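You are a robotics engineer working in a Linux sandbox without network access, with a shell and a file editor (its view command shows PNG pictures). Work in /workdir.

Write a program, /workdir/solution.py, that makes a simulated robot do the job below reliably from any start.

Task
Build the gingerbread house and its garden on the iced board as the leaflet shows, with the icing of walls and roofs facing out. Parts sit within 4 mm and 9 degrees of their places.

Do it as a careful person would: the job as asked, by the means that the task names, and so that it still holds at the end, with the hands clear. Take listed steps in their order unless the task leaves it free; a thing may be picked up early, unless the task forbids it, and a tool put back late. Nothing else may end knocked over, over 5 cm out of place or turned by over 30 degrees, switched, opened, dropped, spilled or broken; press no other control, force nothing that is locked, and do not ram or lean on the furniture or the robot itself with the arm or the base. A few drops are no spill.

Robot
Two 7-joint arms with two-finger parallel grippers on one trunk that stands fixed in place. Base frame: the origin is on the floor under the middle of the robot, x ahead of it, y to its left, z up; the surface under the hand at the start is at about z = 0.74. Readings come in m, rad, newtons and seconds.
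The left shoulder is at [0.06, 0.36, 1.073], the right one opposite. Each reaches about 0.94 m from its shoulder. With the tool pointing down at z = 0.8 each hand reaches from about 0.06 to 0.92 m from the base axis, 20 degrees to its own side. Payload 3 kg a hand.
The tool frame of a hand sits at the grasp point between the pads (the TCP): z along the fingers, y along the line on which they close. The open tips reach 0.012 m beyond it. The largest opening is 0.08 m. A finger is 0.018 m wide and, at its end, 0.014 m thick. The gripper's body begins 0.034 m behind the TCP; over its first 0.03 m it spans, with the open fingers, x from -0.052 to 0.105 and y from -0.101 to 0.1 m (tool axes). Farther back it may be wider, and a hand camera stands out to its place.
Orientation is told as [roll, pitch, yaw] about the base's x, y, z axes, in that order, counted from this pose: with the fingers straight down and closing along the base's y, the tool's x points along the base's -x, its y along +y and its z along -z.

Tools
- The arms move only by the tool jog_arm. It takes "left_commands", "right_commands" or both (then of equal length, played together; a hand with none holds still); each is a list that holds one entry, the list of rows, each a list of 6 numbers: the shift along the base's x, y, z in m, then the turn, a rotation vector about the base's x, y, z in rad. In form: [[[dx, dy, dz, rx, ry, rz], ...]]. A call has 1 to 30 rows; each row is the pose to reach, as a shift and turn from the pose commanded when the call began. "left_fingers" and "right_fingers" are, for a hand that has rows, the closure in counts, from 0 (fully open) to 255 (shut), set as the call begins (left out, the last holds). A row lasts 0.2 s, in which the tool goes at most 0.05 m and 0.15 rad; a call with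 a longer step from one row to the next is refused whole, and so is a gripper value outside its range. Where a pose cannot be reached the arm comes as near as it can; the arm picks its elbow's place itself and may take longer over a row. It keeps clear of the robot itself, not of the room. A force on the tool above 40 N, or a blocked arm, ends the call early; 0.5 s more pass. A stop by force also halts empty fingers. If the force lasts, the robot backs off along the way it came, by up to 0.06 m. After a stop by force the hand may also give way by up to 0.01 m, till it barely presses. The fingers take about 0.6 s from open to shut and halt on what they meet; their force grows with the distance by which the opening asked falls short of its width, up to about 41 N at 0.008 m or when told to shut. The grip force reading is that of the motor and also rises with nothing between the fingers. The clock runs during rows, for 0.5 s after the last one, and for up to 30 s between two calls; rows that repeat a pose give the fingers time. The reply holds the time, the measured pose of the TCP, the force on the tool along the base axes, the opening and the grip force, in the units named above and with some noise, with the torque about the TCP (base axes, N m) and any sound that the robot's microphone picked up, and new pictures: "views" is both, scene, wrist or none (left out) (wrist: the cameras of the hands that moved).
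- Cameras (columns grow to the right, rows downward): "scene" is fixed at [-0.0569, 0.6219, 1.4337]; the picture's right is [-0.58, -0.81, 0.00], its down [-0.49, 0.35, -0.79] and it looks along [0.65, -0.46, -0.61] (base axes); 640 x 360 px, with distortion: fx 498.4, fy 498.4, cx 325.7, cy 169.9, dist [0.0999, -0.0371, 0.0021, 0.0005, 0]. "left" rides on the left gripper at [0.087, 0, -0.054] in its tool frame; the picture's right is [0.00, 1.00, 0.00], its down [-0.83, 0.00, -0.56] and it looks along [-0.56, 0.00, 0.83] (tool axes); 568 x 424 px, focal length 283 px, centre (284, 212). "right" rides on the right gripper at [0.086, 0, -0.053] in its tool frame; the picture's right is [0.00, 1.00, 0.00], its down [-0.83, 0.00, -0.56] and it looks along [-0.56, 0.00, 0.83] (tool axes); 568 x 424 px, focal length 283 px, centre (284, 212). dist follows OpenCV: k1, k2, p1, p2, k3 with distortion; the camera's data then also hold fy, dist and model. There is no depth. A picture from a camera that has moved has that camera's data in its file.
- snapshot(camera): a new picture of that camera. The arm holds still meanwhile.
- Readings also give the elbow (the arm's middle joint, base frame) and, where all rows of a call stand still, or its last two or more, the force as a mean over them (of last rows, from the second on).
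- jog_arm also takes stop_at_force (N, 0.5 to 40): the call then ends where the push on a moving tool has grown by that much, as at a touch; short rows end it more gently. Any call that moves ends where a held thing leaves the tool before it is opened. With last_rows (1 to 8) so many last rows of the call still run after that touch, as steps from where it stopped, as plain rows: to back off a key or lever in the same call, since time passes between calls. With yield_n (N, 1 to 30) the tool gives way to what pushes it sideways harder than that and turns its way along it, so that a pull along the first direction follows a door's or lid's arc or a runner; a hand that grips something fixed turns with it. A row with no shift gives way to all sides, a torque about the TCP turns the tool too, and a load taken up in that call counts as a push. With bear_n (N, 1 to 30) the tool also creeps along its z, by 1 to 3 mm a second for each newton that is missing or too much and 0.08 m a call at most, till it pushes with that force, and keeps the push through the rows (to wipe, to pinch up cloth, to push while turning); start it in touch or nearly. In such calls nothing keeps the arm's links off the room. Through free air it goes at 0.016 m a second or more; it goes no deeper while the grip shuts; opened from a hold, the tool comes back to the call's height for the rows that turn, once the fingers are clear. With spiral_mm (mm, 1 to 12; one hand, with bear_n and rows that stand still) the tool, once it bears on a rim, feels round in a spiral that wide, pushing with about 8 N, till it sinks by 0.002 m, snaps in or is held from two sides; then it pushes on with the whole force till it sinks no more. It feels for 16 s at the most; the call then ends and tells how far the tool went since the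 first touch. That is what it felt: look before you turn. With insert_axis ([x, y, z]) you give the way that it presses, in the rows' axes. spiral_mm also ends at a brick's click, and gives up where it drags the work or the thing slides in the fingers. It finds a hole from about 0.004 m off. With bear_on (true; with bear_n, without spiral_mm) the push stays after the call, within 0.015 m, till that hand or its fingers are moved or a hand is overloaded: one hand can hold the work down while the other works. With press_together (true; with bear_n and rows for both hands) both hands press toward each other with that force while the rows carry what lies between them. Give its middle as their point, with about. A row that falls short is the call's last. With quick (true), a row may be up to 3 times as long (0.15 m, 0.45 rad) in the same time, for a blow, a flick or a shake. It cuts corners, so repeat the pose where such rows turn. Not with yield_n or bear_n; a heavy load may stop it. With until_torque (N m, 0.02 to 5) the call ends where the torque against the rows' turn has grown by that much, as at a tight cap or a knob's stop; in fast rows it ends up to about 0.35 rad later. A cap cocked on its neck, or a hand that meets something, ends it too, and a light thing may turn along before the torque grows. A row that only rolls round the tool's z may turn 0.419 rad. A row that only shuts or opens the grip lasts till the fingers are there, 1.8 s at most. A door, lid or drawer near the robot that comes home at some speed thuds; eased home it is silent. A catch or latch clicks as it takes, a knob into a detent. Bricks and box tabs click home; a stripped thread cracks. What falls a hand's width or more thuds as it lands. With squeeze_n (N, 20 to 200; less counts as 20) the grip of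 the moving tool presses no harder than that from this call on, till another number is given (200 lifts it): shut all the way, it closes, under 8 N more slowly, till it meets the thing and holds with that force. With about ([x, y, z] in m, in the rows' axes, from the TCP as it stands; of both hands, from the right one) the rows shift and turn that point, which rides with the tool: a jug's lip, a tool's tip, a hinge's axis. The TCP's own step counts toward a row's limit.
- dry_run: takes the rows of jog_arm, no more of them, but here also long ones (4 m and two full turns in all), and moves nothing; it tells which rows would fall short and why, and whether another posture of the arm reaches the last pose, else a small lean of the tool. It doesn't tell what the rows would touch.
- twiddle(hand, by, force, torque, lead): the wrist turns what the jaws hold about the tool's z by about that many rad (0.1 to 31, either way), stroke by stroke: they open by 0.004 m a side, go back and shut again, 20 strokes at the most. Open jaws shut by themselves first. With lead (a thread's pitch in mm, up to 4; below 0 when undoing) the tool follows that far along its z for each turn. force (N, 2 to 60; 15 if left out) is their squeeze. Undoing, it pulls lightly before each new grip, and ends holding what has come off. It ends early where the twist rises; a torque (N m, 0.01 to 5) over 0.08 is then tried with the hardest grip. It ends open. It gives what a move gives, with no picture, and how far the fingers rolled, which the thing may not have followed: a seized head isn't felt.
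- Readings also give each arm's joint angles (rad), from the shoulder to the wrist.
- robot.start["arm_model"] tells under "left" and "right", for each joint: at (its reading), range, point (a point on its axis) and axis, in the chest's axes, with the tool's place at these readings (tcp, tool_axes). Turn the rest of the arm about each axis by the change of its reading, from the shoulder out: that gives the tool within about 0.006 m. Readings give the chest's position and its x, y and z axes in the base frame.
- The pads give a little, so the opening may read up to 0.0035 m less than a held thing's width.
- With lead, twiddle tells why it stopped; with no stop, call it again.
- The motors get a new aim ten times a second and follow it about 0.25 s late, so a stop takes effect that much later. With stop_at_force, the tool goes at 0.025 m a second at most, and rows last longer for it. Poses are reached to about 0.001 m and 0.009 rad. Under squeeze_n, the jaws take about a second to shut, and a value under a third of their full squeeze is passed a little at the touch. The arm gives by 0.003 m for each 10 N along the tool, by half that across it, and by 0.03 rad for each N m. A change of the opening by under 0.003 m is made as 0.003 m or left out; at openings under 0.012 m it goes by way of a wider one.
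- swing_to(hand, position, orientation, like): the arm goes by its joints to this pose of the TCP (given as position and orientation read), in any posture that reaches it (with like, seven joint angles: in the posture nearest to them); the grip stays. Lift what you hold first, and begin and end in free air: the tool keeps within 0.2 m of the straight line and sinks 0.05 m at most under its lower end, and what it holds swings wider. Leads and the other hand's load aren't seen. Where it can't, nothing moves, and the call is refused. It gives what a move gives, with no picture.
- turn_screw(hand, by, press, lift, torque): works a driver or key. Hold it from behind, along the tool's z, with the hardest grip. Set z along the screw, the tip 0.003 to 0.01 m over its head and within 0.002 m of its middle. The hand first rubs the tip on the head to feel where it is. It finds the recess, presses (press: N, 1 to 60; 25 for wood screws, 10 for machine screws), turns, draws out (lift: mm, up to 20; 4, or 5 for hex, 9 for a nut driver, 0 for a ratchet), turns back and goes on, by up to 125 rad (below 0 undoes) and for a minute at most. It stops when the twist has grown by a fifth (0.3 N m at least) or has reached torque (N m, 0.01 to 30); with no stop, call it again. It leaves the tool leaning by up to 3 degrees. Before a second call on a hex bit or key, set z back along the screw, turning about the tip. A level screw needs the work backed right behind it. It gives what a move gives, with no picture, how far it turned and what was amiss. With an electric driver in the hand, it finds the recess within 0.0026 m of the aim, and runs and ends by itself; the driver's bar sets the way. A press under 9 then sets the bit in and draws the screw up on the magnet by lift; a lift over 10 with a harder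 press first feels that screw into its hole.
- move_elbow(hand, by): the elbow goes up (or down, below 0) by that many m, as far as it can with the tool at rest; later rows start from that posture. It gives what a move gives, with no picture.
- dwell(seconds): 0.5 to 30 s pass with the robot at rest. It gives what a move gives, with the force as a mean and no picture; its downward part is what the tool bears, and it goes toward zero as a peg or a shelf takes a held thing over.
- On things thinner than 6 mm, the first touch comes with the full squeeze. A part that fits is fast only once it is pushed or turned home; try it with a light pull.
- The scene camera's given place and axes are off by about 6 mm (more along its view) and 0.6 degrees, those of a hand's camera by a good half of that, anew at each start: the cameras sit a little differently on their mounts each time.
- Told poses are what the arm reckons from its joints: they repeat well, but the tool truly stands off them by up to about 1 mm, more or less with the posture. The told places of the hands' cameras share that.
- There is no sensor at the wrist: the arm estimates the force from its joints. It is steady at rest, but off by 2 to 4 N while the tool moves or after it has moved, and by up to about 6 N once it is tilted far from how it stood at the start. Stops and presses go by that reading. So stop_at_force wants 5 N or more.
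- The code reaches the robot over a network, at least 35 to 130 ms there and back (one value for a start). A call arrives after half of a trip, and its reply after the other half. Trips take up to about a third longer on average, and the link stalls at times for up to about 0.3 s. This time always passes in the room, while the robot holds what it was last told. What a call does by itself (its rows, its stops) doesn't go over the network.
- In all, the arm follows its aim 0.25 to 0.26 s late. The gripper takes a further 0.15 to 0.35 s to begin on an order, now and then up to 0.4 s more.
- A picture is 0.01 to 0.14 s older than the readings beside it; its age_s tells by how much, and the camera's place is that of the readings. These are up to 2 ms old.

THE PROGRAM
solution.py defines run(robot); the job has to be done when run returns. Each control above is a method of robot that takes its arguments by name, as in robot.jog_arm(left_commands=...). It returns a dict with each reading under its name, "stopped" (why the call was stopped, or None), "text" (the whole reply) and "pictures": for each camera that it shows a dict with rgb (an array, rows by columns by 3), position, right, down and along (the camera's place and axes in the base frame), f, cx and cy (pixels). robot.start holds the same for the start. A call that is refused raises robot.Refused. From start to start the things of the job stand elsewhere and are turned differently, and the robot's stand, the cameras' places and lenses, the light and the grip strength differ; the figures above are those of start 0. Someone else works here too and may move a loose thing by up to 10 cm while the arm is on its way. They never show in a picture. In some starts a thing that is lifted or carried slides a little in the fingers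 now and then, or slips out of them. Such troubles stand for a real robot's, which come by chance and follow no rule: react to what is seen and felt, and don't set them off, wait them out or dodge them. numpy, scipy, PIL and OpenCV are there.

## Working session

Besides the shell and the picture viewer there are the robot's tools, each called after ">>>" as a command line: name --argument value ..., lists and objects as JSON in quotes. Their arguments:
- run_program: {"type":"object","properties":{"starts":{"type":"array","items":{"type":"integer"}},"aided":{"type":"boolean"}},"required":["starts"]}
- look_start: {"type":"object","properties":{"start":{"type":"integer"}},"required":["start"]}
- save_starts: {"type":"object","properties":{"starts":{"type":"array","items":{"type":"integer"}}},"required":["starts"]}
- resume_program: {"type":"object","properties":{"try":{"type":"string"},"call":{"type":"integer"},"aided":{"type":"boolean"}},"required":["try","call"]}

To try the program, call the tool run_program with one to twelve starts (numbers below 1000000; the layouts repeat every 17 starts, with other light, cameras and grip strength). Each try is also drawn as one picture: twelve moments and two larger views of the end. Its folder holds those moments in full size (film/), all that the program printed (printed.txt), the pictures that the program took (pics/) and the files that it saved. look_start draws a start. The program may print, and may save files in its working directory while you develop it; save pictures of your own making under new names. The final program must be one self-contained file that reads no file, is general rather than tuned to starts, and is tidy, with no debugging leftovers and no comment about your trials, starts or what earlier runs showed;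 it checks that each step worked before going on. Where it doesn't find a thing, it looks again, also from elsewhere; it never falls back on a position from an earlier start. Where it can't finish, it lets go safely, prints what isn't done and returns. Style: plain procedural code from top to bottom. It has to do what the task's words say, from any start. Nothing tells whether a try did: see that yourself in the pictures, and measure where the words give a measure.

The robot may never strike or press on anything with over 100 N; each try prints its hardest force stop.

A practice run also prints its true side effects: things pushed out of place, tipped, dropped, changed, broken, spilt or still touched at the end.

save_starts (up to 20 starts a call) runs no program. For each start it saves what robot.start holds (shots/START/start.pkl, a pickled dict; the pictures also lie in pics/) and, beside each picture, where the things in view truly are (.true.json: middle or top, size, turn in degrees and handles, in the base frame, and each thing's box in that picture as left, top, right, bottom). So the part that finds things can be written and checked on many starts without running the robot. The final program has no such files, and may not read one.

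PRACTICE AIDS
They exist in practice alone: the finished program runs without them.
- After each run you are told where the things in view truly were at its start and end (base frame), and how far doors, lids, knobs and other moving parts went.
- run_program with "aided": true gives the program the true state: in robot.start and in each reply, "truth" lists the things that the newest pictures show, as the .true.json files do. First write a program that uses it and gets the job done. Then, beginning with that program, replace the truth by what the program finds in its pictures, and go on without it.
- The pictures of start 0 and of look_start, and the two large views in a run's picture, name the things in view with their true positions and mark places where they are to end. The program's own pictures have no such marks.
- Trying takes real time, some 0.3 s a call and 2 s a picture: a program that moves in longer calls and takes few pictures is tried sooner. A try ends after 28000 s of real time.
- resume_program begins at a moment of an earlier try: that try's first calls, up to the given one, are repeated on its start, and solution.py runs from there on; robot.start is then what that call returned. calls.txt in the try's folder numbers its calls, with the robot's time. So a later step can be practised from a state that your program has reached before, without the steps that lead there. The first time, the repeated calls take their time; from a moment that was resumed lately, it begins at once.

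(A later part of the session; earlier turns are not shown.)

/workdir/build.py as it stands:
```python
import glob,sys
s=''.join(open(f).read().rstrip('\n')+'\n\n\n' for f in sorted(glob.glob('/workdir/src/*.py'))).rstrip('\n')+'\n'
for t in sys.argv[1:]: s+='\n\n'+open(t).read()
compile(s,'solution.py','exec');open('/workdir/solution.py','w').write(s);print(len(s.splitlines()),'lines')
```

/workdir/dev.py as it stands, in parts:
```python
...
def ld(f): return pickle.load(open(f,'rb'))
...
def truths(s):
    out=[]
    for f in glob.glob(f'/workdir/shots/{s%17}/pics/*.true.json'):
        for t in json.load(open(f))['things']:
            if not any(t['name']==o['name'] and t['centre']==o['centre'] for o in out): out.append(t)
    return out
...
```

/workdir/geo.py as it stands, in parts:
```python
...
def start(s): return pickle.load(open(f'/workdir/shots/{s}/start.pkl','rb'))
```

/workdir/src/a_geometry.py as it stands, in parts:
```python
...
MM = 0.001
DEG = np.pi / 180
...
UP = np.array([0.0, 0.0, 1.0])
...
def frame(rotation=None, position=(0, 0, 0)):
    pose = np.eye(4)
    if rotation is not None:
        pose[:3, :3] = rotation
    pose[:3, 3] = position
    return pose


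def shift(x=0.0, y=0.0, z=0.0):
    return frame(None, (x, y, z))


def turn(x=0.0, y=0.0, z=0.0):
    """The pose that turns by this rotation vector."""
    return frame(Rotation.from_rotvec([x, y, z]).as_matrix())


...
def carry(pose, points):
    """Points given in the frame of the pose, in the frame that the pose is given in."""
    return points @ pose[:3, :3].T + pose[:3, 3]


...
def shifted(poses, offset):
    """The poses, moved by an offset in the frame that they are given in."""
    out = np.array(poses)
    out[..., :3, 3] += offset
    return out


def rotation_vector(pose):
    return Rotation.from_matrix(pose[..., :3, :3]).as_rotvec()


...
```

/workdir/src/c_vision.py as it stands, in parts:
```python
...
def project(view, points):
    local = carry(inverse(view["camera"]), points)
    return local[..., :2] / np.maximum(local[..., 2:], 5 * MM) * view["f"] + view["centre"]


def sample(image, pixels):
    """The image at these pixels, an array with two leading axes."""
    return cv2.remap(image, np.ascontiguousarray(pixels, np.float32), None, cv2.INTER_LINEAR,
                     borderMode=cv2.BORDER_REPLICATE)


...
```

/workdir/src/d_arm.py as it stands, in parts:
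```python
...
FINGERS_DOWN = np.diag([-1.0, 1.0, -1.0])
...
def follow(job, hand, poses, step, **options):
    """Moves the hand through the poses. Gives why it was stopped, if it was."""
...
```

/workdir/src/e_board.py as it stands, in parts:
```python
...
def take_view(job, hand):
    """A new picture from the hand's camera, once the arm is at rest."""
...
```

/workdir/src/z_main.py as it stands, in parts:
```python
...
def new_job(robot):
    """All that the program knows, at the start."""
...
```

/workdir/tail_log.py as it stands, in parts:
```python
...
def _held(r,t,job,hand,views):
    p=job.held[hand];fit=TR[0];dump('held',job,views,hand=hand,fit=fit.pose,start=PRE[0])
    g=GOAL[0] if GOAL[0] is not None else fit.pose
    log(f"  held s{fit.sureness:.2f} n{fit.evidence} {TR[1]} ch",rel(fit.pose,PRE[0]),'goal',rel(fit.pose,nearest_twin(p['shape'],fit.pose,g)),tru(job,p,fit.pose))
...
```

View /workdir/pics/a.png

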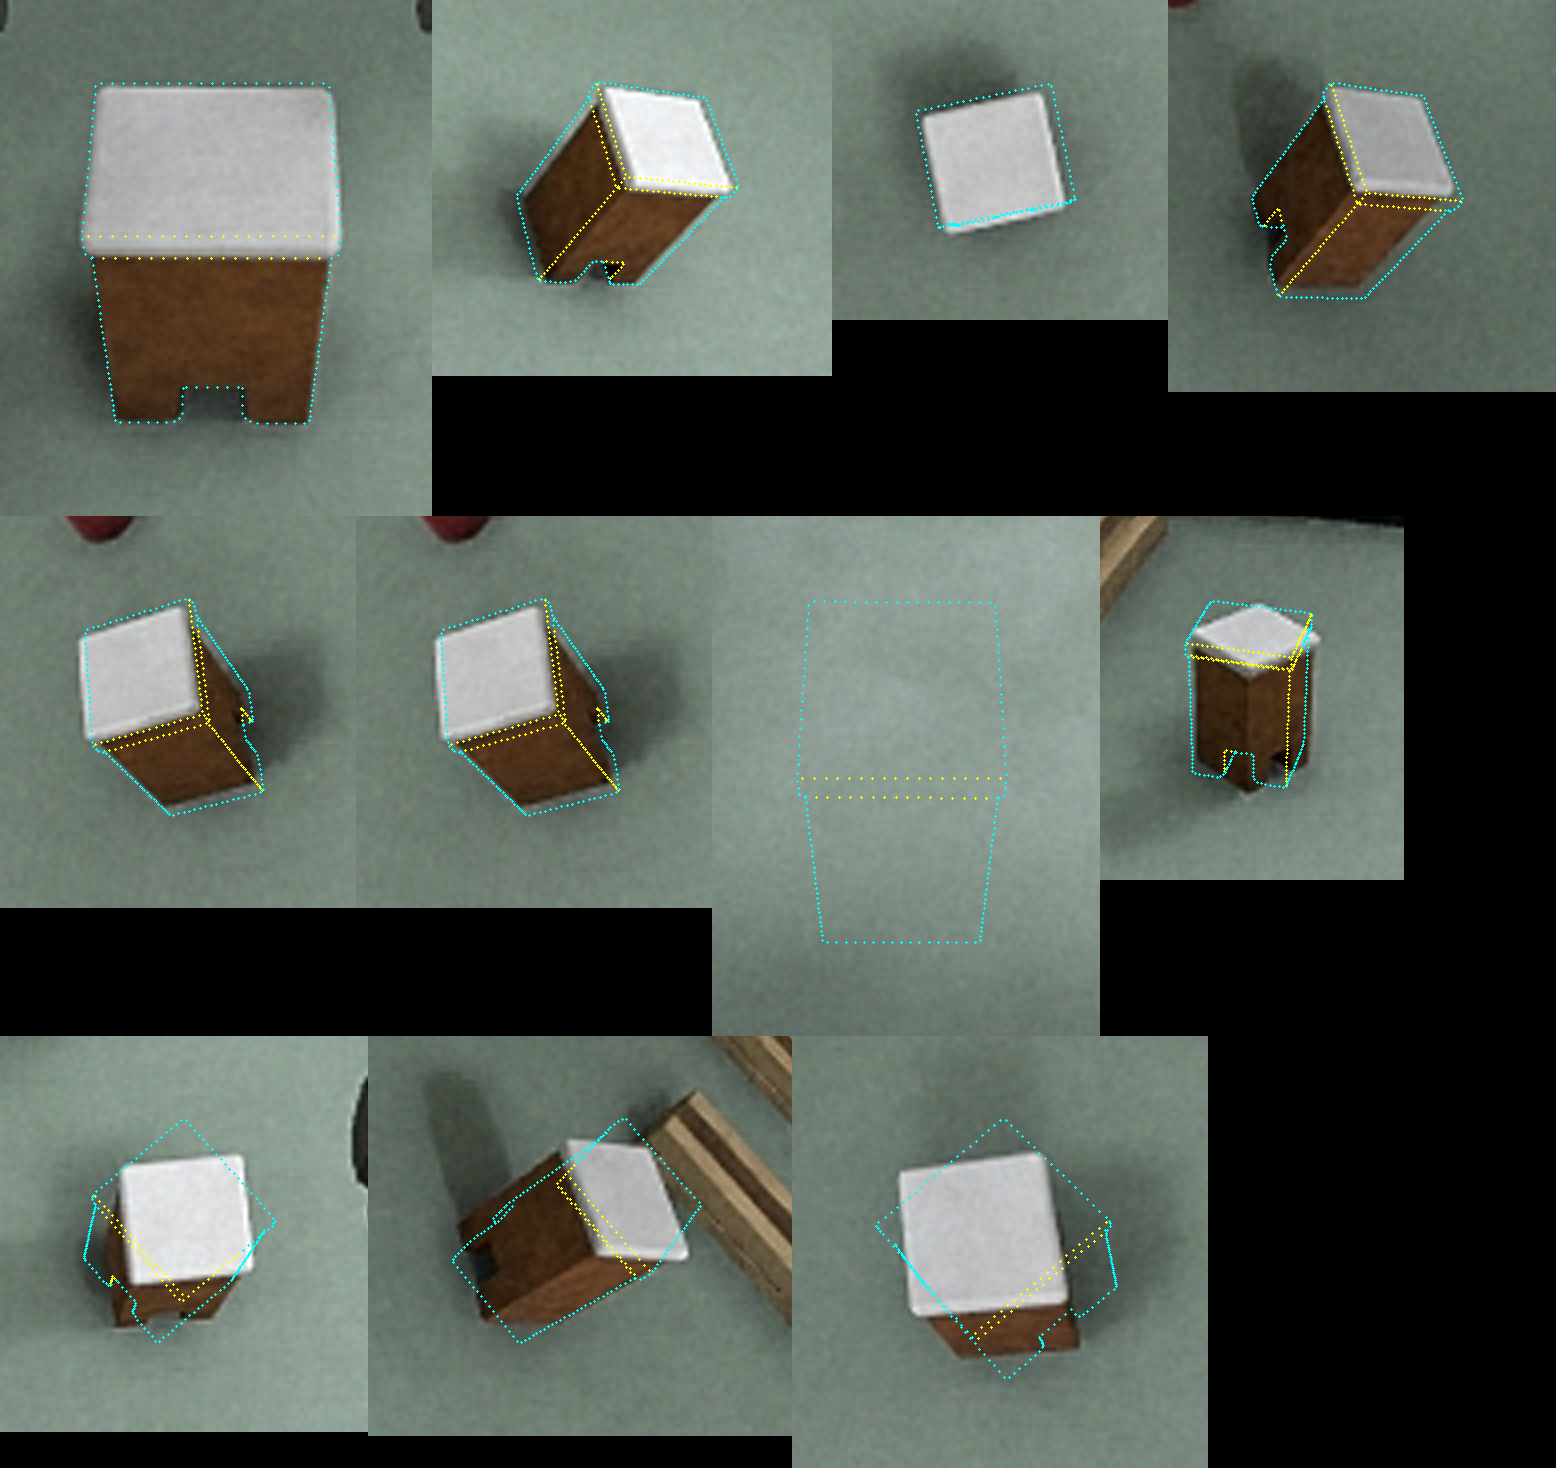

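```bash
cd /workdir && export OMP_NUM_THREADS=1 OPENBLAS_NUM_THREADS=1 && grep -n -A9 "STEP chimney" runs/014_start0/log.txt | cut -c1-180 | head -12; grep -B5 -A12 "wrong width" runs/014_start22/log.txt | cut -c1-170; cat > t27.py <<'E'
from dev import *
for run in ('014_start9','014_start22','014_start36','014_start0'):
  seen=set();out=[]
  for f in sorted(glob.glob(f'runs/{run}/d*_held.pkl')):
    d=ld(f);h=d['hand'];kind=d['parts'][d['held'][h][0]][0]
    key=(d['held'][h][0],h)
    if key in seen: continue
    seen.add(key);out.append(f"{kind[:9]} {h[0]} {d['width'][h]*1000:.0f}:{d['reading'][h+'_opening']*1000:.1f} {d['reading'][h+'_grasp_force']}")
  print(run,'; '.join(out))
E
python t27.py
```

```text
89:[371 713s] STEP chimney
90-[371 713s] PLAN chimney 2s l w23 p[-6  0 36] z[ 0.23 -0.12 -0.97] c1.0 g5.4 s0.0 > l w23 p[-6  0 36] z[-0.   -0.26 -0.97] c1.0 g8.0 s0.0 GOAL
91-[376 724s]   watch [ 560.4 -122.2 1014.9][ 36.7 139.6  80.6]
92-[377 724s]   grip s0.89 c1.0 n141 MOVED from 0.55/2 [ 2.2 -1.4 -0.3][ 0.1 -0.2  0.9]  TRUE[-0.2 -0.1  1.7] yaw-26.0 tilt0
93-[381 732s]   opening 0.0225 F [-1.2, 1.1, 0.0]
94-[387 740s]   held s0.70 n200 MOVED from 0.58/5 ch [-1.1 -1.3  0.1][ 0.1  0.1 -0.5] goal [-1.2 -1.1 34.5][ 0.2 -0.1 -0.2]  TRUE[1.9 0.1 1. ] yaw-90.0 tilt0
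95-[390 744s]   held s0.90 n129 stay/1 ch [ 0.3 -0.1 -0. ][-0. -0.  0.] goal [-0.4  0.2 17.8][ 0.1 -0.2 -0.2]  TRUE[ 1.1 -0.2  0.6] yaw-90.0 tilt0
96-[393 748s]   held s0.73 n110 stay/4 ch [ 0.2 -0.1 -0. ][-0. -0. -0.] goal [-0.5 -0.3  1.5][ 0.1 -0.2 -0.2]  TRUE[1.3 0.3 0.9] yaw-90.0 tilt0
97-[397 753s]   REVIEW window gable [-0.7 -0.3 -0. ][ 0. -0.  1.] s0.04
98-[397 753s]   PLACED chimney s0.66 n138 MOVED from 0.33/5 [ 0.5 -0.  -0.7][ 0.  -0.   0.3] TRUE[ 0.2 -0.1  1.2] yaw-90.0 tilt0
[1050 2053s]   PLACED tall fir tip s0.78 n380 stay/2 [ 0.2  0.2 -0. ][-0.  0.  0.] TRUE[-0.2 -1.1  1. ] yaw0.0 tilt0
[1050 2053s] STEP short fir tip
[1050 2053s] PLAN short fir tip 3s r w32 p[ 0  0 45] z[ 0.26  0.   -0.97] c1.6 g8.0 s0.0 > r w32 p[ 0  0 45] z[ 0.    0.26 -0.97] c1.7 g5.4 s0.0 GOAL
[1057 2077s]   watch [843.3  77.1 971.3][ 88.9 -81.2  -3. ]
[1058 2078s]   grip s0.83 c1.0 n146 MOVED from 0.69/2 [ 0.4 -0.8  0.2][-0.1 -1.3 -0.5]  TRUE[-0.2 -0.   0.8] yaw-90.0 tilt0
[1064 2089s] TROUBLE the right hand did not get hold of the short fir tip: wrong width s0.83 n146
[1096 2147s]   REVIEW short fir tip [-2.6 -0.1  1.6][-0.3 25.3 -0.7] s0.28
[1096 2147s]   NEAR [ 0.76 -0.38  0.76] 0s missing [] 0
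[1096 2147s] STEP short fir tip
[1096 2147s] PLAN short fir tip 0s r w32 p[ 0  0 45] z[-0.16 -0.01 -0.99] c1.2 g8.0 s0.0 > r w32 p[ 0  0 45] z[ 0.    0.26 -0.97] c2.3 g5.4 s0.0 GOAL
[1103 2170s]   watch [ 502.8   48.4 1023.6][97.5 89.3  2. ]
[1104 2171s]   grip s0.68 c1.0 n141 stay/5 [-0.  -0.3  0.1][ 0.  -0.1  0. ]  TRUE[-0.6 -0.7  0. ] yaw-90.0 tilt23
[1108 2178s]   opening 0.0304 F [1.6, 0.7, 4.8]
[1116 2195s]   held s0.60 n319 stay/5 ch [0.4 0.1 0.2][ 0.1 -0.2 -0. ] goal [-0.3 -0.5 77. ][-0.  -0.1  0.3]  TRUE[-0.2 -1.1  0. ] yaw1.0 tilt2
[1119 2199s]   held s0.58 n294 stay/5 ch [0.  0.  0.1][ 0.1 -0.  -0. ] goal [-0.2 -0.3 60.5][ 0.  -0.2  0.2]  TRUE[-0.3 -1.2 -0.5] yaw1.0 tilt2
[1123 2208s]   held s0.56 n203 MOVED from 0.42/5 ch [ 1.3  1.6 -0.2][ 2.  -1.6  0.6] goal [1.6 1.7 0.9][ 2.  -1.7  0.8]  TRUE[-1.8 -1.2  0.3] yaw1.0 tilt3
[1127 2213s]   PLACED short fir tip s0.72 n242 MOVED from 0.48/5 [-0.3  0.9 -0. ][-0.   0.   0.5] TRUE[-0.2 -0.5  1. ] yaw1.0 tilt0
[1127 2213s] STEP left red gumdrop
014_start9 side wall l 6:6.3 22.1; side wall l 6:6.3 22.2; window ga r 6:6.3 22.5; window ga l 6:6.3 21.7; door gabl l 6:6.1 21.9; door l 6:5.9 21.9; roof l 22:19.3 21.7; roof l 22:19.3 22.4; ridge l 6:6.1 22.5
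014_start22 side wall l 6:6.2 25.3; side wall r 6:6.5 25.1; window ga r 6:6.5 25.6; door gabl l 6:6.5 26.2; door r 6:6.2 23.1; door l 6:5.6 16.6; roof l 22:19.5 16.3; roof l 22:19.5 17.0; ridge l 6:5.0 15.2; tall fir  l 6:5.9 24.2; short fir r 6:5.9 23.4; tall fir  l 37:35.0 16.3; short fir r 32:30.1 17.1; red gumdr r 17:15.8 15.4; red gumdr l 17:15.8 15.9
014_start36 side wall l 6:6.3 20.8; side wall r 6:6.5 20.9; window ga r 6:6.5 21.0; door gabl l 6:6.5 20.8; door r 6:6.3 21.1; door l 6:5.7 21.3; roof l 22:19.2 21.4; roof l 22:18.5 21.0; ridge l 6:6.3 21.5; tall fir  l 6:6.5 20.4; short fir r 6:6.5 21.0
014_start0 side wall l 6:6.4 27.4; side wall r 6:6.4 25.7; window ga r 6:6.4 20.5; door gabl l 6:5.5 20.7; door l 6:6.7 17.1; roof l 22:19.3 17.8; roof l 22:19.6 17.6; ridge l 6:5.7 19.7; chimney l 23:22.5 19.2; tall fir  l 6:6.4 20.4; tall fir  l 37:34.7 17.1; red gumdr l 17:15.4 18.3; red gumdr r 17:15.6 19.6; yellow gu r 17:15.4 19.0; yellow gu l 17:15.6 20.0; fence r 6:6.4 20.5; fence r 6:6.7 17.8
```

```bash
cd /workdir && export OMP_NUM_THREADS=1 OPENBLAS_NUM_THREADS=1 && cat > t27.py <<'E'
from dev import *
for s in range(17):
    print(s,[(t['name'].split()[-1][:4],t['centre'][:2],t['yaw']) for t in truths(s) if any(k in t['name'] for k in('chimney','roof'))])
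E
python t27.py; cat > x_crush.py <<'E'
def run(robot):
    job=new_job(robot);T=robot.start['truth']
    ch=[t for t in T if 'chimney' in t['name']]
    if not ch: print('no chimney');return
    t=ch[0];hand='left' if t['centre'][1]>0 else 'right'
    seed=int(abs(robot.start['pictures']['scene']['f'])*1000)%4
    P=shift(t['centre'][0],t['centre'][1],.74)@turn(z=t['yaw']*DEG)
    def tool(axis,z):
        c=[P@shift(z=z*MM)@turn(z=(a+(90 if axis=='x' else 0))*DEG)@frame(FINGERS_DOWN) for a in (0,180)]
        return min(c,key=lambda q:abs(rotation_vector(q@frame(FINGERS_DOWN))[2]))
    def rd(): return f"{job.reading[hand+'_opening']*1000:.1f}/{job.reading[hand+'_grasp_force']:.0f}"
    def raw(counts,sq,n=1):
        job.reading=robot.jog_arm(squeeze_n=sq,**{hand+'_commands':[[[0]*6]*n],hand+'_fingers':counts});return rd()
    cnt=lambda w:int(round(255*(1-w/80)))
    follow(job,hand,[shifted(tool('y',36),.2*UP)],.04)
    order=[[('y',36),('y',19),('x',32),('x',19)],[('x',19),('y',19),('x',32),('y',36)],[('x',32),('x',19),('y',36),('y',19)],[('y',19),('x',19),('x',32),('y',36)]][seed]
    for mode in ('pos','sq'):
      for axis,z in order:
        w={'x':27.2,'y':23.2}[axis];raw(cnt(w+12),20,4)
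        follow(job,hand,[shifted(job.aim[hand],(.83-job.aim[hand][2,3])*UP),shifted(tool(axis,z),(.09-z*MM)*UP)],.03)
        follow(job,hand,[tool(axis,z)],.01)
        out=[]
        if mode=='pos':
            for d in (1,2,3):
                raw(cnt(w-d),20,1);out.append(f'-{d}:'+raw(cnt(w-d),20,4));raw(cnt(w+12),20,5)
        else:
            for k in range(2): out.append(raw(255,20)+'>'+raw(255,20,4));raw(cnt(w+12),20,5)
        print(mode,axis,z,*out)
    print('ramp',[f'{sq}:'+raw(255,sq,6) for sq in (20,23,26,29,32,35,38,41)])
    raw(cnt(45),20,5);follow(job,hand,[shifted(job.aim[hand],.1*UP)],.03)
E
python build.py x_crush.py
```

```text
0 [('roof', [0.545, 0.358], -3.0), ('roof', [0.493, -0.23], -70.0), ('chim', [0.848, 0.258], -26.0)]
1 [('roof', [0.606, 0.279], 33.0), ('roof', [0.531, -0.151], 1.0), ('chim', [0.649, 0.402], -22.0)]
2 [('roof', [0.514, 0.424], -45.0), ('roof', [0.49, -0.202], -125.0), ('chim', [0.901, 0.401], -15.0)]
3 [('roof', [0.579, 0.333], 1.0), ('roof', [0.649, -0.55], 121.0), ('chim', [0.917, 0.288], 94.0)]
4 [('roof', [0.557, 0.586], 120.0), ('roof', [0.545, -0.143], 120.0), ('chim', [0.595, 0.355], 165.0)]
5 [('roof', [0.492, 0.261], -33.0), ('roof', [0.481, -0.249], 166.0), ('chim', [0.835, 0.345], 43.0)]
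6 [('roof', [0.531, 0.428], -172.0), ('roof', [0.53, -0.09], 34.0), ('chim', [0.535, 0.534], -123.0)]
7 [('roof', [0.617, 0.506], 159.0), ('roof', [0.597, -0.177], 124.0), ('chim', [0.67, 0.283], 76.0)]
8 [('roof', [0.506, 0.313], 98.0), ('roof', [0.517, -0.238], 16.0), ('chim', [0.578, 0.496], 37.0)]
9 [('roof', [0.616, 0.45], 138.0), ('roof', [0.605, -0.059], -53.0), ('chim', [0.612, 0.594], 60.0)]
10 [('roof', [0.401, 0.235], -6.0), ('roof', [0.445, -0.286], -1.0), ('chim', [0.493, 0.386], 21.0)]
11 [('roof', [0.61, 0.293], -162.0), ('roof', [0.58, -0.191], -16.0), ('chim', [0.533, 0.193], 167.0)]
12 [('roof', [0.587, 0.6], -69.0), ('roof', [0.553, -0.175], -105.0), ('chim', [0.524, 0.172], 89.0)]
13 [('roof', [0.523, 0.354], 118.0), ('roof', [0.538, -0.205], -17.0), ('chim', [0.762, 0.554], -25.0)]
14 [('roof', [0.507, 0.59], -40.0), ('roof', [0.484, -0.091], 14.0), ('chim', [0.781, 0.375], -131.0)]
15 [('roof', [0.607, 0.377], -121.0), ('roof', [0.609, -0.163], 16.0), ('chim', [0.885, 0.222], 87.0)]
16 [('roof', [0.508, 0.464], 158.0), ('roof', [0.488, -0.137], 101.0), ('chim', [0.83, 0.33], -74.0)]
2247 lines
```

>>> run_program --starts '[9,0,17,34]' --aided true

```text
start 9: the program ran to its end; ended at 165 s after 95 calls; force stops 0; side effects: gb chimney broken; picture: runs/015_start9/film.png
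truly, at the start (base frame, m): gingerbread side wall middle [0.78, 0.445, 0.781], turned -90.0 degrees; gingerbread side wall middle [0.78, -0.045, 0.781], turned -90.0 degrees; gingerbread door gable middle [0.855, 0.445, 0.796], turned -90.0 degrees; gingerbread window gable middle [0.855, -0.045, 0.796], turned -90.0 degrees; gingerbread roof middle [0.616, 0.45, 0.75], turned 138.0 degrees; gingerbread roof middle [0.605, -0.059, 0.75], turned -53.0 degrees; gingerbread ridge middle [0.71, 0.445, 0.763], turned -90.0 degrees; gingerbread chimney middle [0.612, 0.594, 0.76], turned 60.0 degrees; gingerbread door middle [0.64, -0.21, 0.769], turned -90.0 degrees; tall fir foot middle [0.78, 0.585, 0.788], turned -90.0 degrees; tall fir tip middle [0.855, 0.585, 0.79], turned -90.0 degrees; short fir foot middle [0.78, -0.185, 0.776], turned -90.0 degrees; short fir tip middle [0.855, -0.185, 0.777], turned -90.0 degrees; gingerbread fence middle [0.71, -0.02, 0.764], turned -90.0 degrees; gingerbread fence middle [0.71, -0.13, 0.764], turned -90.0 degrees; gumdrop middle [0.632, 0.671, 0.752], turned -58.0 degrees
truly, at the end (base frame, m): gingerbread side wall middle [0.78, 0.445, 0.781], turned -90.0 degrees; gingerbread side wall middle [0.78, -0.045, 0.781], turned -90.0 degrees; gingerbread door gable middle [0.855, 0.445, 0.796], turned -90.0 degrees; gingerbread window gable middle [0.855, -0.045, 0.796], turned -90.0 degrees; gingerbread roof middle [0.616, 0.45, 0.75], turned 138.0 degrees; gingerbread roof middle [0.605, -0.059, 0.75], turned -53.0 degrees; gingerbread ridge middle [0.71, 0.445, 0.763], turned -90.0 degrees; gingerbread chimney middle [0.612, 0.595, 0.76], turned 60.0 degrees; gingerbread door middle [0.64, -0.21, 0.769], turned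 -90.0 degrees; tall fir foot middle [0.78, 0.585, 0.788], turned -90.0 degrees; tall fir tip middle [0.855, 0.585, 0.79], turned -90.0 degrees; short fir foot middle [0.78, -0.185, 0.776], turned -90.0 degrees; short fir tip middle [0.855, -0.185, 0.777], turned -90.0 degrees; gingerbread fence middle [0.71, -0.02, 0.764], turned -90.0 degrees; gingerbread fence middle [0.71, -0.13, 0.764], turned -90.0 degrees; gumdrop middle [0.632, 0.671, 0.752], turned -58.0 degrees
pos y 36 -1:22.7/2 -2:20.2/18 -3:21.6/3
pos y 19 -1:22.7/0 -2:21.6/0 -3:20.2/2
pos x 32 -1:27.3/3 -2:26.9/7 -3:26.9/9
pos x 19 -1:26.9/0 -2:25.6/2 -3:25.2/5
sq y 36 18.9/22>18.5/22 18.5/22>18.5/22
sq y 19 17.8/22>17.8/22 17.8/22>17.8/22
sq x 32 23.1/22>22.9/22 22.9/23>22.9/22
sq x 19 21.2/22>21.2/22 21.2/22>21.2/22
ramp ['20:21.2/22', '23:21.2/22', '26:21.2/22', '29:21.2/22', '32:21.2/22', '35:21.2/22', '38:21.2/22', '41:21.2/22']

start 0: the program ran to its end; ended at 170 s after 95 calls; force stops 0; side effects: gb chimney broken; picture: runs/015_start0/film.png
truly, at the start (base frame, m): gingerbread side wall middle [0.68, 0.295, 0.781], turned -90.0 degrees; gingerbread side wall middle [0.68, -0.195, 0.781], turned -90.0 degrees; gingerbread door gable middle [0.755, 0.295, 0.796], turned -90.0 degrees; gingerbread window gable middle [0.755, -0.195, 0.796], turned -90.0 degrees; gingerbread roof middle [0.545, 0.358, 0.75], turned -3.0 degrees; gingerbread roof middle [0.493, -0.23, 0.75], turned -70.0 degrees; gingerbread ridge middle [0.61, 0.295, 0.763], turned -90.0 degrees; gingerbread chimney middle [0.848, 0.258, 0.76], turned -26.0 degrees; gingerbread door middle [0.54, -0.36, 0.769], turned -90.0 degrees; tall fir foot middle [0.68, 0.435, 0.788], turned -90.0 degrees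; tall fir tip middle [0.755, 0.435, 0.79], turned -90.0 degrees; short fir foot middle [0.68, -0.335, 0.776], turned -90.0 degrees; short fir tip middle [0.755, -0.335, 0.777], turned -90.0 degrees; gingerbread fence middle [0.61, -0.17, 0.764], turned -90.0 degrees; gingerbread fence middle [0.61, -0.28, 0.764], turned -90.0 degrees; gumdrop middle [0.731, 0.493, 0.752], turned 5.0 degrees
truly, at the end (base frame, m): gingerbread side wall middle [0.68, 0.295, 0.781], turned -90.0 degrees; gingerbread side wall middle [0.68, -0.195, 0.781], turned -90.0 degrees; gingerbread door gable middle [0.737, 0.294, 0.792], turned -90.0 degrees; gingerbread window gable middle [0.755, -0.195, 0.796], turned -90.0 degrees; gingerbread roof middle [0.545, 0.358, 0.75], turned -3.0 degrees; gingerbread roof middle [0.493, -0.23, 0.75], turned -70.0 degrees; gingerbread ridge middle [0.61, 0.295, 0.763], turned -90.0 degrees; gingerbread chimney middle [0.842, 0.247, 0.76], turned -26.0 degrees; gingerbread door middle [0.54, -0.36, 0.769], turned -90.0 degrees; tall fir foot middle [0.68, 0.435, 0.788], turned -90.0 degrees; tall fir tip middle [0.755, 0.435, 0.79], turned -90.0 degrees; short fir foot middle [0.68, -0.335, 0.776], turned -90.0 degrees; short fir tip middle [0.755, -0.335, 0.777], turned -90.0 degrees; gingerbread fence middle [0.61, -0.17, 0.764], turned -90.0 degrees; gingerbread fence middle [0.61, -0.28, 0.764], turned -90.0 degrees; gumdrop middle [0.731, 0.493, 0.752], turned 5.0 degrees
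pos y 36 -1:23.0/5 -2:22.8/7 -3:22.3/10
pos y 19 -1:22.3/0 -2:21.6/2 -3:21.4/5
pos x 32 -1:26.5/1 -2:26.9/6 -3:26.7/11
pos x 19 -1:26.0/0 -2:25.5/1 -3:26.0/0
sq y 36 21.6/17>21.6/17 21.6/18>21.6/18
sq y 19 20.7/20>20.7/20 20.7/20>20.7/20
sq x 32 26.2/20>26.2/20 26.0/17>25.5/20
sq x 19 23.7/20>23.7/20 23.7/20>23.7/19
ramp ['20:23.0/18', '23:23.0/25', '26:23.0/25', '29:23.0/24', '32:23.0/25', '35:22.3/30', '38:20.9/35', '41:20.9/35']

start 17: the program ran to its end; ended at 174 s after 95 calls; force stops 0; side effects: gb chimney broken; picture: runs/015_start17/film.png
truly, at the start (base frame, m): gingerbread side wall middle [0.68, 0.295, 0.781], turned -90.0 degrees; gingerbread side wall middle [0.68, -0.195, 0.781], turned -90.0 degrees; gingerbread door gable middle [0.755, 0.295, 0.796], turned -90.0 degrees; gingerbread window gable middle [0.755, -0.195, 0.796], turned -90.0 degrees; gingerbread roof middle [0.545, 0.358, 0.75], turned -3.0 degrees; gingerbread roof middle [0.493, -0.23, 0.75], turned -70.0 degrees; gingerbread ridge middle [0.61, 0.295, 0.763], turned -90.0 degrees; gingerbread chimney middle [0.848, 0.258, 0.76], turned -26.0 degrees; gingerbread door middle [0.54, -0.36, 0.769], turned -90.0 degrees; tall fir foot middle [0.68, 0.435, 0.788], turned -90.0 degrees; tall fir tip middle [0.755, 0.435, 0.79], turned -90.0 degrees; short fir foot middle [0.68, -0.335, 0.776], turned -90.0 degrees; short fir tip middle [0.755, -0.335, 0.777], turned -90.0 degrees; gingerbread fence middle [0.61, -0.17, 0.764], turned -90.0 degrees; gingerbread fence middle [0.61, -0.28, 0.764], turned -90.0 degrees; gumdrop middle [0.633, -0.372, 0.752], turned 31.0 degrees
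truly, at the end (base frame, m): gingerbread side wall middle [0.68, 0.295, 0.781], turned -90.0 degrees; gingerbread side wall middle [0.68, -0.195, 0.781], turned -90.0 degrees; gingerbread door gable middle [0.737, 0.297, 0.793], turned -90.0 degrees; gingerbread window gable middle [0.755, -0.195, 0.796], turned -90.0 degrees; gingerbread roof middle [0.545, 0.358, 0.75], turned -3.0 degrees; gingerbread roof middle [0.493, -0.23, 0.75], turned -70.0 degrees; gingerbread ridge middle [0.61, 0.295, 0.763], turned -90.0 degrees; gingerbread chimney middle [0.849, 0.259, 0.76], turned -26.0 degrees; gingerbread door middle [0.54, -0.36, 0.769], turned -90.0 degrees; tall fir foot middle [0.68, 0.435, 0.788], turned -90.0 degrees; tall fir tip middle [0.755, 0.435, 0.79], turned -90.0 degrees; short fir foot middle [0.68, -0.335, 0.776], turned -90.0 degrees; short fir tip middle [0.755, -0.335, 0.777], turned -90.0 degrees; gingerbread fence middle [0.61, -0.17, 0.764], turned -90.0 degrees; gingerbread fence middle [0.61, -0.28, 0.764], turned -90.0 degrees; gumdrop middle [0.731, 0.493, 0.752], turned 5.0 degrees
pos y 36 -1:23.0/5 -2:21.7/3 -3:21.3/7
pos y 19 -1:22.2/0 -2:21.3/0 -3:20.3/2
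pos x 32 -1:27.2/6 -2:26.6/13 -3:26.4/18
pos x 19 -1:27.6/0 -2:25.5/4 -3:23.9/1
sq y 36 20.3/16>20.1/20 20.3/16>20.1/21
sq y 19 19.4/17>19.4/17 19.4/17>19.4/16
sq x 32 24.5/21>24.5/20 24.9/18>24.9/18
sq x 19 22.8/17>22.8/17 23.0/17>23.0/17
ramp ['20:23.0/16', '23:22.6/22', '26:22.6/26', '29:22.6/26', '32:22.6/26', '35:22.0/33', '38:22.0/33', '41:20.7/38']

start 34: the program ran to its end; ended at 165 s after 95 calls; force stops 0; side effects: gb chimney broken; picture: runs/015_start34/film.png
truly, at the start (base frame, m): gingerbread side wall middle [0.68, 0.295, 0.781], turned -90.0 degrees; gingerbread side wall middle [0.68, -0.195, 0.781], turned -90.0 degrees; gingerbread door gable middle [0.755, 0.295, 0.796], turned -90.0 degrees; gingerbread window gable middle [0.755, -0.195, 0.796], turned -90.0 degrees; gingerbread roof middle [0.545, 0.358, 0.75], turned -3.0 degrees; gingerbread roof middle [0.493, -0.23, 0.75], turned -70.0 degrees; gingerbread ridge middle [0.61, 0.295, 0.763], turned -90.0 degrees; gingerbread chimney middle [0.848, 0.258, 0.76], turned -26.0 degrees; gingerbread door middle [0.54, -0.36, 0.769], turned -90.0 degrees; tall fir foot middle [0.68, 0.435, 0.788], turned -90.0 degrees; tall fir tip middle [0.755, 0.435, 0.79], turned -90.0 degrees; short fir foot middle [0.68, -0.335, 0.776], turned -90.0 degrees; short fir tip middle [0.755, -0.335, 0.777], turned -90.0 degrees; gingerbread fence middle [0.61, -0.17, 0.764], turned -90.0 degrees; gingerbread fence middle [0.61, -0.28, 0.764], turned -90.0 degrees; gumdrop middle [0.731, 0.493, 0.752], turned 5.0 degrees
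truly, at the end (base frame, m): gingerbread side wall middle [0.68, 0.295, 0.781], turned -90.0 degrees; gingerbread side wall middle [0.68, -0.195, 0.781], turned -90.0 degrees; gingerbread door gable middle [0.736, 0.285, 0.793], turned -90.0 degrees; gingerbread window gable middle [0.755, -0.195, 0.796], turned -90.0 degrees; gingerbread roof middle [0.545, 0.358, 0.75], turned -3.0 degrees; gingerbread roof middle [0.493, -0.23, 0.75], turned -70.0 degrees; gingerbread ridge middle [0.61, 0.295, 0.763], turned -90.0 degrees; gingerbread chimney middle [0.847, 0.256, 0.76], turned -26.0 degrees; gingerbread door middle [0.54, -0.36, 0.769], turned -90.0 degrees; tall fir foot middle [0.68, 0.435, 0.788], turned -90.0 degrees; tall fir tip middle [0.755, 0.435, 0.79], turned -90.0 degrees; short fir foot middle [0.68, -0.335, 0.776], turned -90.0 degrees; short fir tip middle [0.755, -0.335, 0.777], turned -90.0 degrees; gingerbread fence middle [0.61, -0.17, 0.764], turned -90.0 degrees; gingerbread fence middle [0.61, -0.28, 0.764], turned -90.0 degrees; gumdrop middle [0.731, 0.493, 0.752], turned 5.0 degrees
pos y 36 -1:20.0/27 -2:22.1/3 -3:21.6/6
pos y 19 -1:22.6/0 -2:21.6/0 -3:20.5/3
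pos x 32 -1:25.0/30 -2:25.2/3 -3:26.0/0
pos x 19 -1:26.0/0 -2:25.0/0 -3:25.5/0
sq y 36 20.8/18>20.8/18 20.8/17>20.8/18
sq y 19 19.5/18>19.5/18 19.5/18>19.5/18
sq x 32 24.2/18>24.2/18 24.4/19>24.4/19
sq x 19 22.6/18>22.6/18 22.6/18>22.6/18
ramp ['20:22.6/18', '23:22.4/22', '26:22.4/21', '29:22.4/22', '32:22.1/29', '35:20.0/36', '38:20.0/37', '41:20.0/36']
```

```bash
cd /workdir && export OMP_NUM_THREADS=1 OPENBLAS_NUM_THREADS=1 && cat > x_crush.py <<'E'
def run(robot):
    job=new_job(robot);T=robot.start['truth']
    ch=[t for t in T if 'chimney' in t['name']]
    if not ch: print('no chimney');return
    t=ch[0];hand='left' if t['centre'][1]>0 else 'right'
    P=shift(t['centre'][0],t['centre'][1],.74)@turn(z=t['yaw']*DEG)
    def tool(axis,z):
        c=[P@shift(z=z*MM)@turn(z=(a+(90 if axis=='x' else 0))*DEG)@frame(FINGERS_DOWN) for a in (0,180)]
        return min(c,key=lambda q:abs(rotation_vector(q@frame(FINGERS_DOWN))[2]))
    def rd(): return f"{job.reading[hand+'_opening']*1000:.1f}/{job.reading[hand+'_grasp_force']:.0f}"
    def raw(counts,n=1,sq=20):
        job.reading=robot.jog_arm(squeeze_n=sq,**{hand+'_commands':[[[0]*6]*n]},**({hand+'_fingers':counts} if counts is not None else {}));return rd()
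    cnt=lambda w:int(round(255*(1-w/80)))
    def size():
        v=take_view(job,hand);g=np.stack(np.meshgrid(np.arange(-25,25,.1),np.arange(-25,25,.1),39.7),-1)[:,:,0]*MM
        im=sample(v['image'],project(v,carry(P,g))).min(2);m=(im>(im[240:260,240:260].mean()+np.median(im[:20]))/2).astype(np.uint8)
        n,l=cv2.connectedComponents(m);m=l==l[250,250]
        return f"[{np.median(m.sum(1)[200:300])/10:.1f}x{np.median(m.sum(0)[200:300])/10:.1f}]"
    follow(job,hand,[shifted(tool('y',36),.2*UP)],.04)
    for axis,ds in (('y',(1,1.6,2.2,3,4)),('x',(1.5,2.5))):
        w={'x':27.2,'y':23.2}[axis];raw(cnt(w+14),4);at=tool(axis,33);up=shifted(at,.055*UP)
        follow(job,hand,[up],.03);print(axis,size())
        for d in ds:
            follow(job,hand,[at],.02)
            out=[raw(cnt(w-d))]+[raw(None) for k in range(3)]+[raw(None,10)];raw(cnt(w+14),5);follow(job,hand,[up],.02)
            print(axis,-d,*out,size())
E
python build.py x_crush.py
```

```text
2243 lines
```

>>> run_program --starts '[9,26,43]' --aided true

```text
start 9: the program ran to its end; ended at 97 s after 70 calls; force stops 0; side effects: none; picture: runs/016_start9/film.png
truly, at the start (base frame, m): gingerbread side wall middle [0.78, 0.445, 0.781], turned -90.0 degrees; gingerbread side wall middle [0.78, -0.045, 0.781], turned -90.0 degrees; gingerbread door gable middle [0.855, 0.445, 0.796], turned -90.0 degrees; gingerbread window gable middle [0.855, -0.045, 0.796], turned -90.0 degrees; gingerbread roof middle [0.616, 0.45, 0.75], turned 138.0 degrees; gingerbread roof middle [0.605, -0.059, 0.75], turned -53.0 degrees; gingerbread ridge middle [0.71, 0.445, 0.763], turned -90.0 degrees; gingerbread chimney middle [0.612, 0.594, 0.76], turned 60.0 degrees;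 gingerbread door middle [0.64, -0.21, 0.769], turned -90.0 degrees; tall fir foot middle [0.78, 0.585, 0.788], turned -90.0 degrees; tall fir tip middle [0.855, 0.585, 0.79], turned -90.0 degrees; short fir foot middle [0.78, -0.185, 0.776], turned -90.0 degrees; short fir tip middle [0.855, -0.185, 0.777], turned -90.0 degrees; gingerbread fence middle [0.71, -0.02, 0.764], turned -90.0 degrees; gingerbread fence middle [0.71, -0.13, 0.764], turned -90.0 degrees; gumdrop middle [0.632, 0.671, 0.752], turned -58.0 degrees
truly, at the end (base frame, m): gingerbread side wall middle [0.78, 0.445, 0.781], turned -90.0 degrees; gingerbread side wall middle [0.78, -0.045, 0.781], turned -90.0 degrees; gingerbread door gable middle [0.855, 0.445, 0.796], turned -90.0 degrees; gingerbread window gable middle [0.855, -0.045, 0.796], turned -90.0 degrees; gingerbread roof middle [0.616, 0.45, 0.75], turned 138.0 degrees; gingerbread roof middle [0.605, -0.059, 0.75], turned -53.0 degrees; gingerbread ridge middle [0.71, 0.445, 0.763], turned -90.0 degrees; gingerbread chimney middle [0.612, 0.594, 0.76], turned 60.0 degrees; gingerbread door middle [0.64, -0.21, 0.769], turned -90.0 degrees; tall fir foot middle [0.78, 0.585, 0.788], turned -90.0 degrees; tall fir tip middle [0.855, 0.585, 0.79], turned -90.0 degrees; short fir foot middle [0.78, -0.185, 0.776], turned -90.0 degrees; short fir tip middle [0.855, -0.185, 0.777], turned -90.0 degrees; gingerbread fence middle [0.71, -0.02, 0.764], turned -90.0 degrees; gingerbread fence middle [0.71, -0.13, 0.764], turned -90.0 degrees; gumdrop middle [0.632, 0.671, 0.752], turned -58.0 degrees
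y [27.4x22.4]
y -1 23.3/3 23.3/3 23.3/3 23.3/3 23.3/4 [27.5x22.5]
y -1.6 23.3/4 23.3/4 23.3/5 23.3/5 23.3/4 [27.4x22.4]
y -2.2 23.1/6 23.1/6 23.1/6 23.1/6 23.1/6 [27.5x22.4]
y -3 23.1/10 23.1/9 23.1/9 23.1/9 22.9/9 [27.1x22.3]
y -4 22.7/11 22.7/10 22.7/10 22.7/11 22.7/11 [27.4x22.4]
x [25.9x23.3]
x -1.5 27.3/4 27.3/3 27.3/4 27.3/3 27.3/3 [26.0x23.1]
x -2.5 26.7/7 26.7/7 26.7/8 26.7/7 26.7/8 [26.0x23.1]

start 26: the program ran to its end; ended at 94 s after 70 calls; force stops 0; side effects: none; picture: runs/016_start26/film.png
truly, at the start (base frame, m): gingerbread side wall middle [0.78, 0.445, 0.781], turned -90.0 degrees; gingerbread side wall middle [0.78, -0.045, 0.781], turned -90.0 degrees; gingerbread door gable middle [0.855, 0.445, 0.796], turned -90.0 degrees; gingerbread window gable middle [0.855, -0.045, 0.796], turned -90.0 degrees; gingerbread roof middle [0.616, 0.45, 0.75], turned 138.0 degrees; gingerbread roof middle [0.605, -0.059, 0.75], turned -52.0 degrees; gingerbread ridge middle [0.71, 0.445, 0.763], turned -90.0 degrees; gingerbread chimney middle [0.612, 0.594, 0.76], turned 61.0 degrees; gingerbread door middle [0.64, -0.21, 0.769], turned -90.0 degrees; tall fir foot middle [0.78, 0.585, 0.788], turned -90.0 degrees; tall fir tip middle [0.855, 0.585, 0.79], turned -90.0 degrees; short fir foot middle [0.78, -0.185, 0.776], turned -90.0 degrees; short fir tip middle [0.855, -0.185, 0.777], turned -90.0 degrees; gingerbread fence middle [0.71, -0.02, 0.764], turned -90.0 degrees; gingerbread fence middle [0.71, -0.13, 0.764], turned -90.0 degrees; gumdrop middle [0.631, 0.671, 0.752], turned -58.0 degrees
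truly, at the end (base frame, m): gingerbread side wall middle [0.78, 0.445, 0.781], turned -90.0 degrees; gingerbread side wall middle [0.78, -0.045, 0.781], turned -90.0 degrees; gingerbread door gable middle [0.855, 0.445, 0.796], turned -90.0 degrees; gingerbread window gable middle [0.855, -0.045, 0.796], turned -90.0 degrees; gingerbread roof middle [0.616, 0.45, 0.75], turned 138.0 degrees; gingerbread roof middle [0.605, -0.059, 0.75], turned -52.0 degrees; gingerbread ridge middle [0.71, 0.445, 0.763], turned -90.0 degrees; gingerbread chimney middle [0.613, 0.594, 0.76], turned 61.0 degrees; gingerbread door middle [0.64, -0.21, 0.769], turned -90.0 degrees; tall fir foot middle [0.78, 0.585, 0.788], turned -90.0 degrees; tall fir tip middle [0.855, 0.585, 0.79], turned -90.0 degrees; short fir foot middle [0.78, -0.185, 0.776], turned -90.0 degrees; short fir tip middle [0.855, -0.185, 0.777], turned -90.0 degrees; gingerbread fence middle [0.71, -0.02, 0.764], turned -90.0 degrees; gingerbread fence middle [0.71, -0.13, 0.764], turned -90.0 degrees; gumdrop middle [0.631, 0.671, 0.752], turned -58.0 degrees
y [27.3x22.8]
y -1 23.1/8 23.3/6 23.3/7 23.3/7 23.3/7 [27.2x22.7]
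y -1.6 23.1/6 23.1/6 23.1/6 23.1/6 23.1/6 [27.6x22.6]
y -2.2 22.9/12 22.9/12 22.9/11 22.9/12 22.9/11 [27.5x22.7]
y -3 22.9/14 22.9/14 22.9/14 22.9/14 22.9/14 [27.3x22.7]
y -4 22.9/19 22.2/17 22.2/17 22.2/16 22.2/17 [27.5x22.4]
x [26.5x22.9]
x -1.5 26.8/7 26.8/8 26.8/7 26.8/8 26.8/8 [26.5x23.0]
x -2.5 26.6/10 26.6/11 26.6/11 26.6/10 26.6/10 [26.4x23.3]

start 43: the program ran to its end; ended at 95 s after 70 calls; force stops 0; side effects: none; picture: runs/016_start43/film.png
truly, at the start (base frame, m): gingerbread side wall middle [0.78, 0.445, 0.781], turned -90.0 degrees; gingerbread side wall middle [0.78, -0.045, 0.781], turned -90.0 degrees; gingerbread door gable middle [0.855, 0.445, 0.796], turned -90.0 degrees; gingerbread window gable middle [0.855, -0.045, 0.796], turned -90.0 degrees; gingerbread roof middle [0.616, 0.45, 0.75], turned 138.0 degrees; gingerbread roof middle [0.605, -0.059, 0.75], turned -53.0 degrees; gingerbread ridge middle [0.71, 0.445, 0.763], turned -90.0 degrees; gingerbread chimney middle [0.612, 0.594, 0.76], turned 60.0 degrees; gingerbread door middle [0.64, -0.21, 0.769], turned -90.0 degrees; tall fir foot middle [0.78, 0.585, 0.788], turned -90.0 degrees; tall fir tip middle [0.855, 0.585, 0.79], turned -90.0 degrees; short fir foot middle [0.78, -0.185, 0.776], turned -90.0 degrees; short fir tip middle [0.855, -0.185, 0.777], turned -90.0 degrees; gingerbread fence middle [0.71, -0.02, 0.764], turned -90.0 degrees; gingerbread fence middle [0.71, -0.13, 0.764], turned -90.0 degrees; gumdrop middle [0.632, 0.671, 0.752], turned -58.0 degrees
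truly, at the end (base frame, m): gingerbread side wall middle [0.78, 0.445, 0.781], turned -90.0 degrees; gingerbread side wall middle [0.78, -0.045, 0.781], turned -90.0 degrees; gingerbread door gable middle [0.855, 0.445, 0.796], turned -90.0 degrees; gingerbread window gable middle [0.855, -0.045, 0.796], turned -90.0 degrees; gingerbread roof middle [0.616, 0.45, 0.75], turned 138.0 degrees; gingerbread roof middle [0.605, -0.059, 0.75], turned -53.0 degrees; gingerbread ridge middle [0.71, 0.445, 0.763], turned -90.0 degrees; gingerbread chimney middle [0.612, 0.594, 0.76], turned 60.0 degrees; gingerbread door middle [0.64, -0.21, 0.769], turned -90.0 degrees; tall fir foot middle [0.78, 0.585, 0.788], turned -90.0 degrees; tall fir tip middle [0.855, 0.585, 0.79], turned -90.0 degrees; short fir foot middle [0.78, -0.185, 0.776], turned -90.0 degrees; short fir tip middle [0.855, -0.185, 0.777], turned -90.0 degrees; gingerbread fence middle [0.71, -0.02, 0.764], turned -90.0 degrees; gingerbread fence middle [0.71, -0.13, 0.764], turned -90.0 degrees; gumdrop middle [0.632, 0.671, 0.752], turned -58.0 degrees
y [28.2x23.0]
y -1 20.7/2 20.7/3 20.7/3 20.7/3 20.7/2 [28.4x20.4]
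y -1.6 21.6/0 21.6/0 21.6/0 21.6/0 21.6/0 [28.1x20.3]
y -2.2 21.0/1 21.0/2 21.0/1 21.0/2 21.0/1 [28.2x20.4]
y -3 20.7/3 20.7/3 20.7/3 20.7/3 20.7/2 [28.3x20.3]
y -4 20.4/5 20.4/4 20.4/5 20.4/5 20.4/4 [28.0x20.3]
x [26.6x21.0]
x -1.5 26.9/6 26.9/6 26.9/6 26.9/6 26.9/5 [26.6x21.1]
x -2.5 26.9/6 26.9/6 26.9/6 26.9/6 26.9/6 [26.6x20.9]
```

```bash
cd /workdir && export OMP_NUM_THREADS=1 OPENBLAS_NUM_THREADS=1 && python - <<'E'
s=open('x_crush.py').read()
i=s.index("    for axis,ds in")
s=s[:i]+'''    for axis,two in (('x',1),('y',1),('x',0),('y',0)):
        w={'x':27.2,'y':23.2}[axis];raw(cnt(w+12),4);at=tool(axis,33);up=shifted(at,.055*UP)
        follow(job,hand,[up],.03);out=[size()]
        for k,d in enumerate((2,2,2,1,3,2)):
            follow(job,hand,[shifted(at,at[:3,1]*MM*(0,1.5,-1.5)[k%3])],.02)
            if two: raw(cnt(w+3))
            out+=[raw(cnt(w-d))];raw(cnt(w+12),3);follow(job,hand,[shifted(at,.02*UP)],.02)
        follow(job,hand,[up],.02)
        print(axis,two,*out,size())
'''
open('x_crush.py','w').write(s)
E
python build.py x_crush.py
```

```text
2245 lines
```

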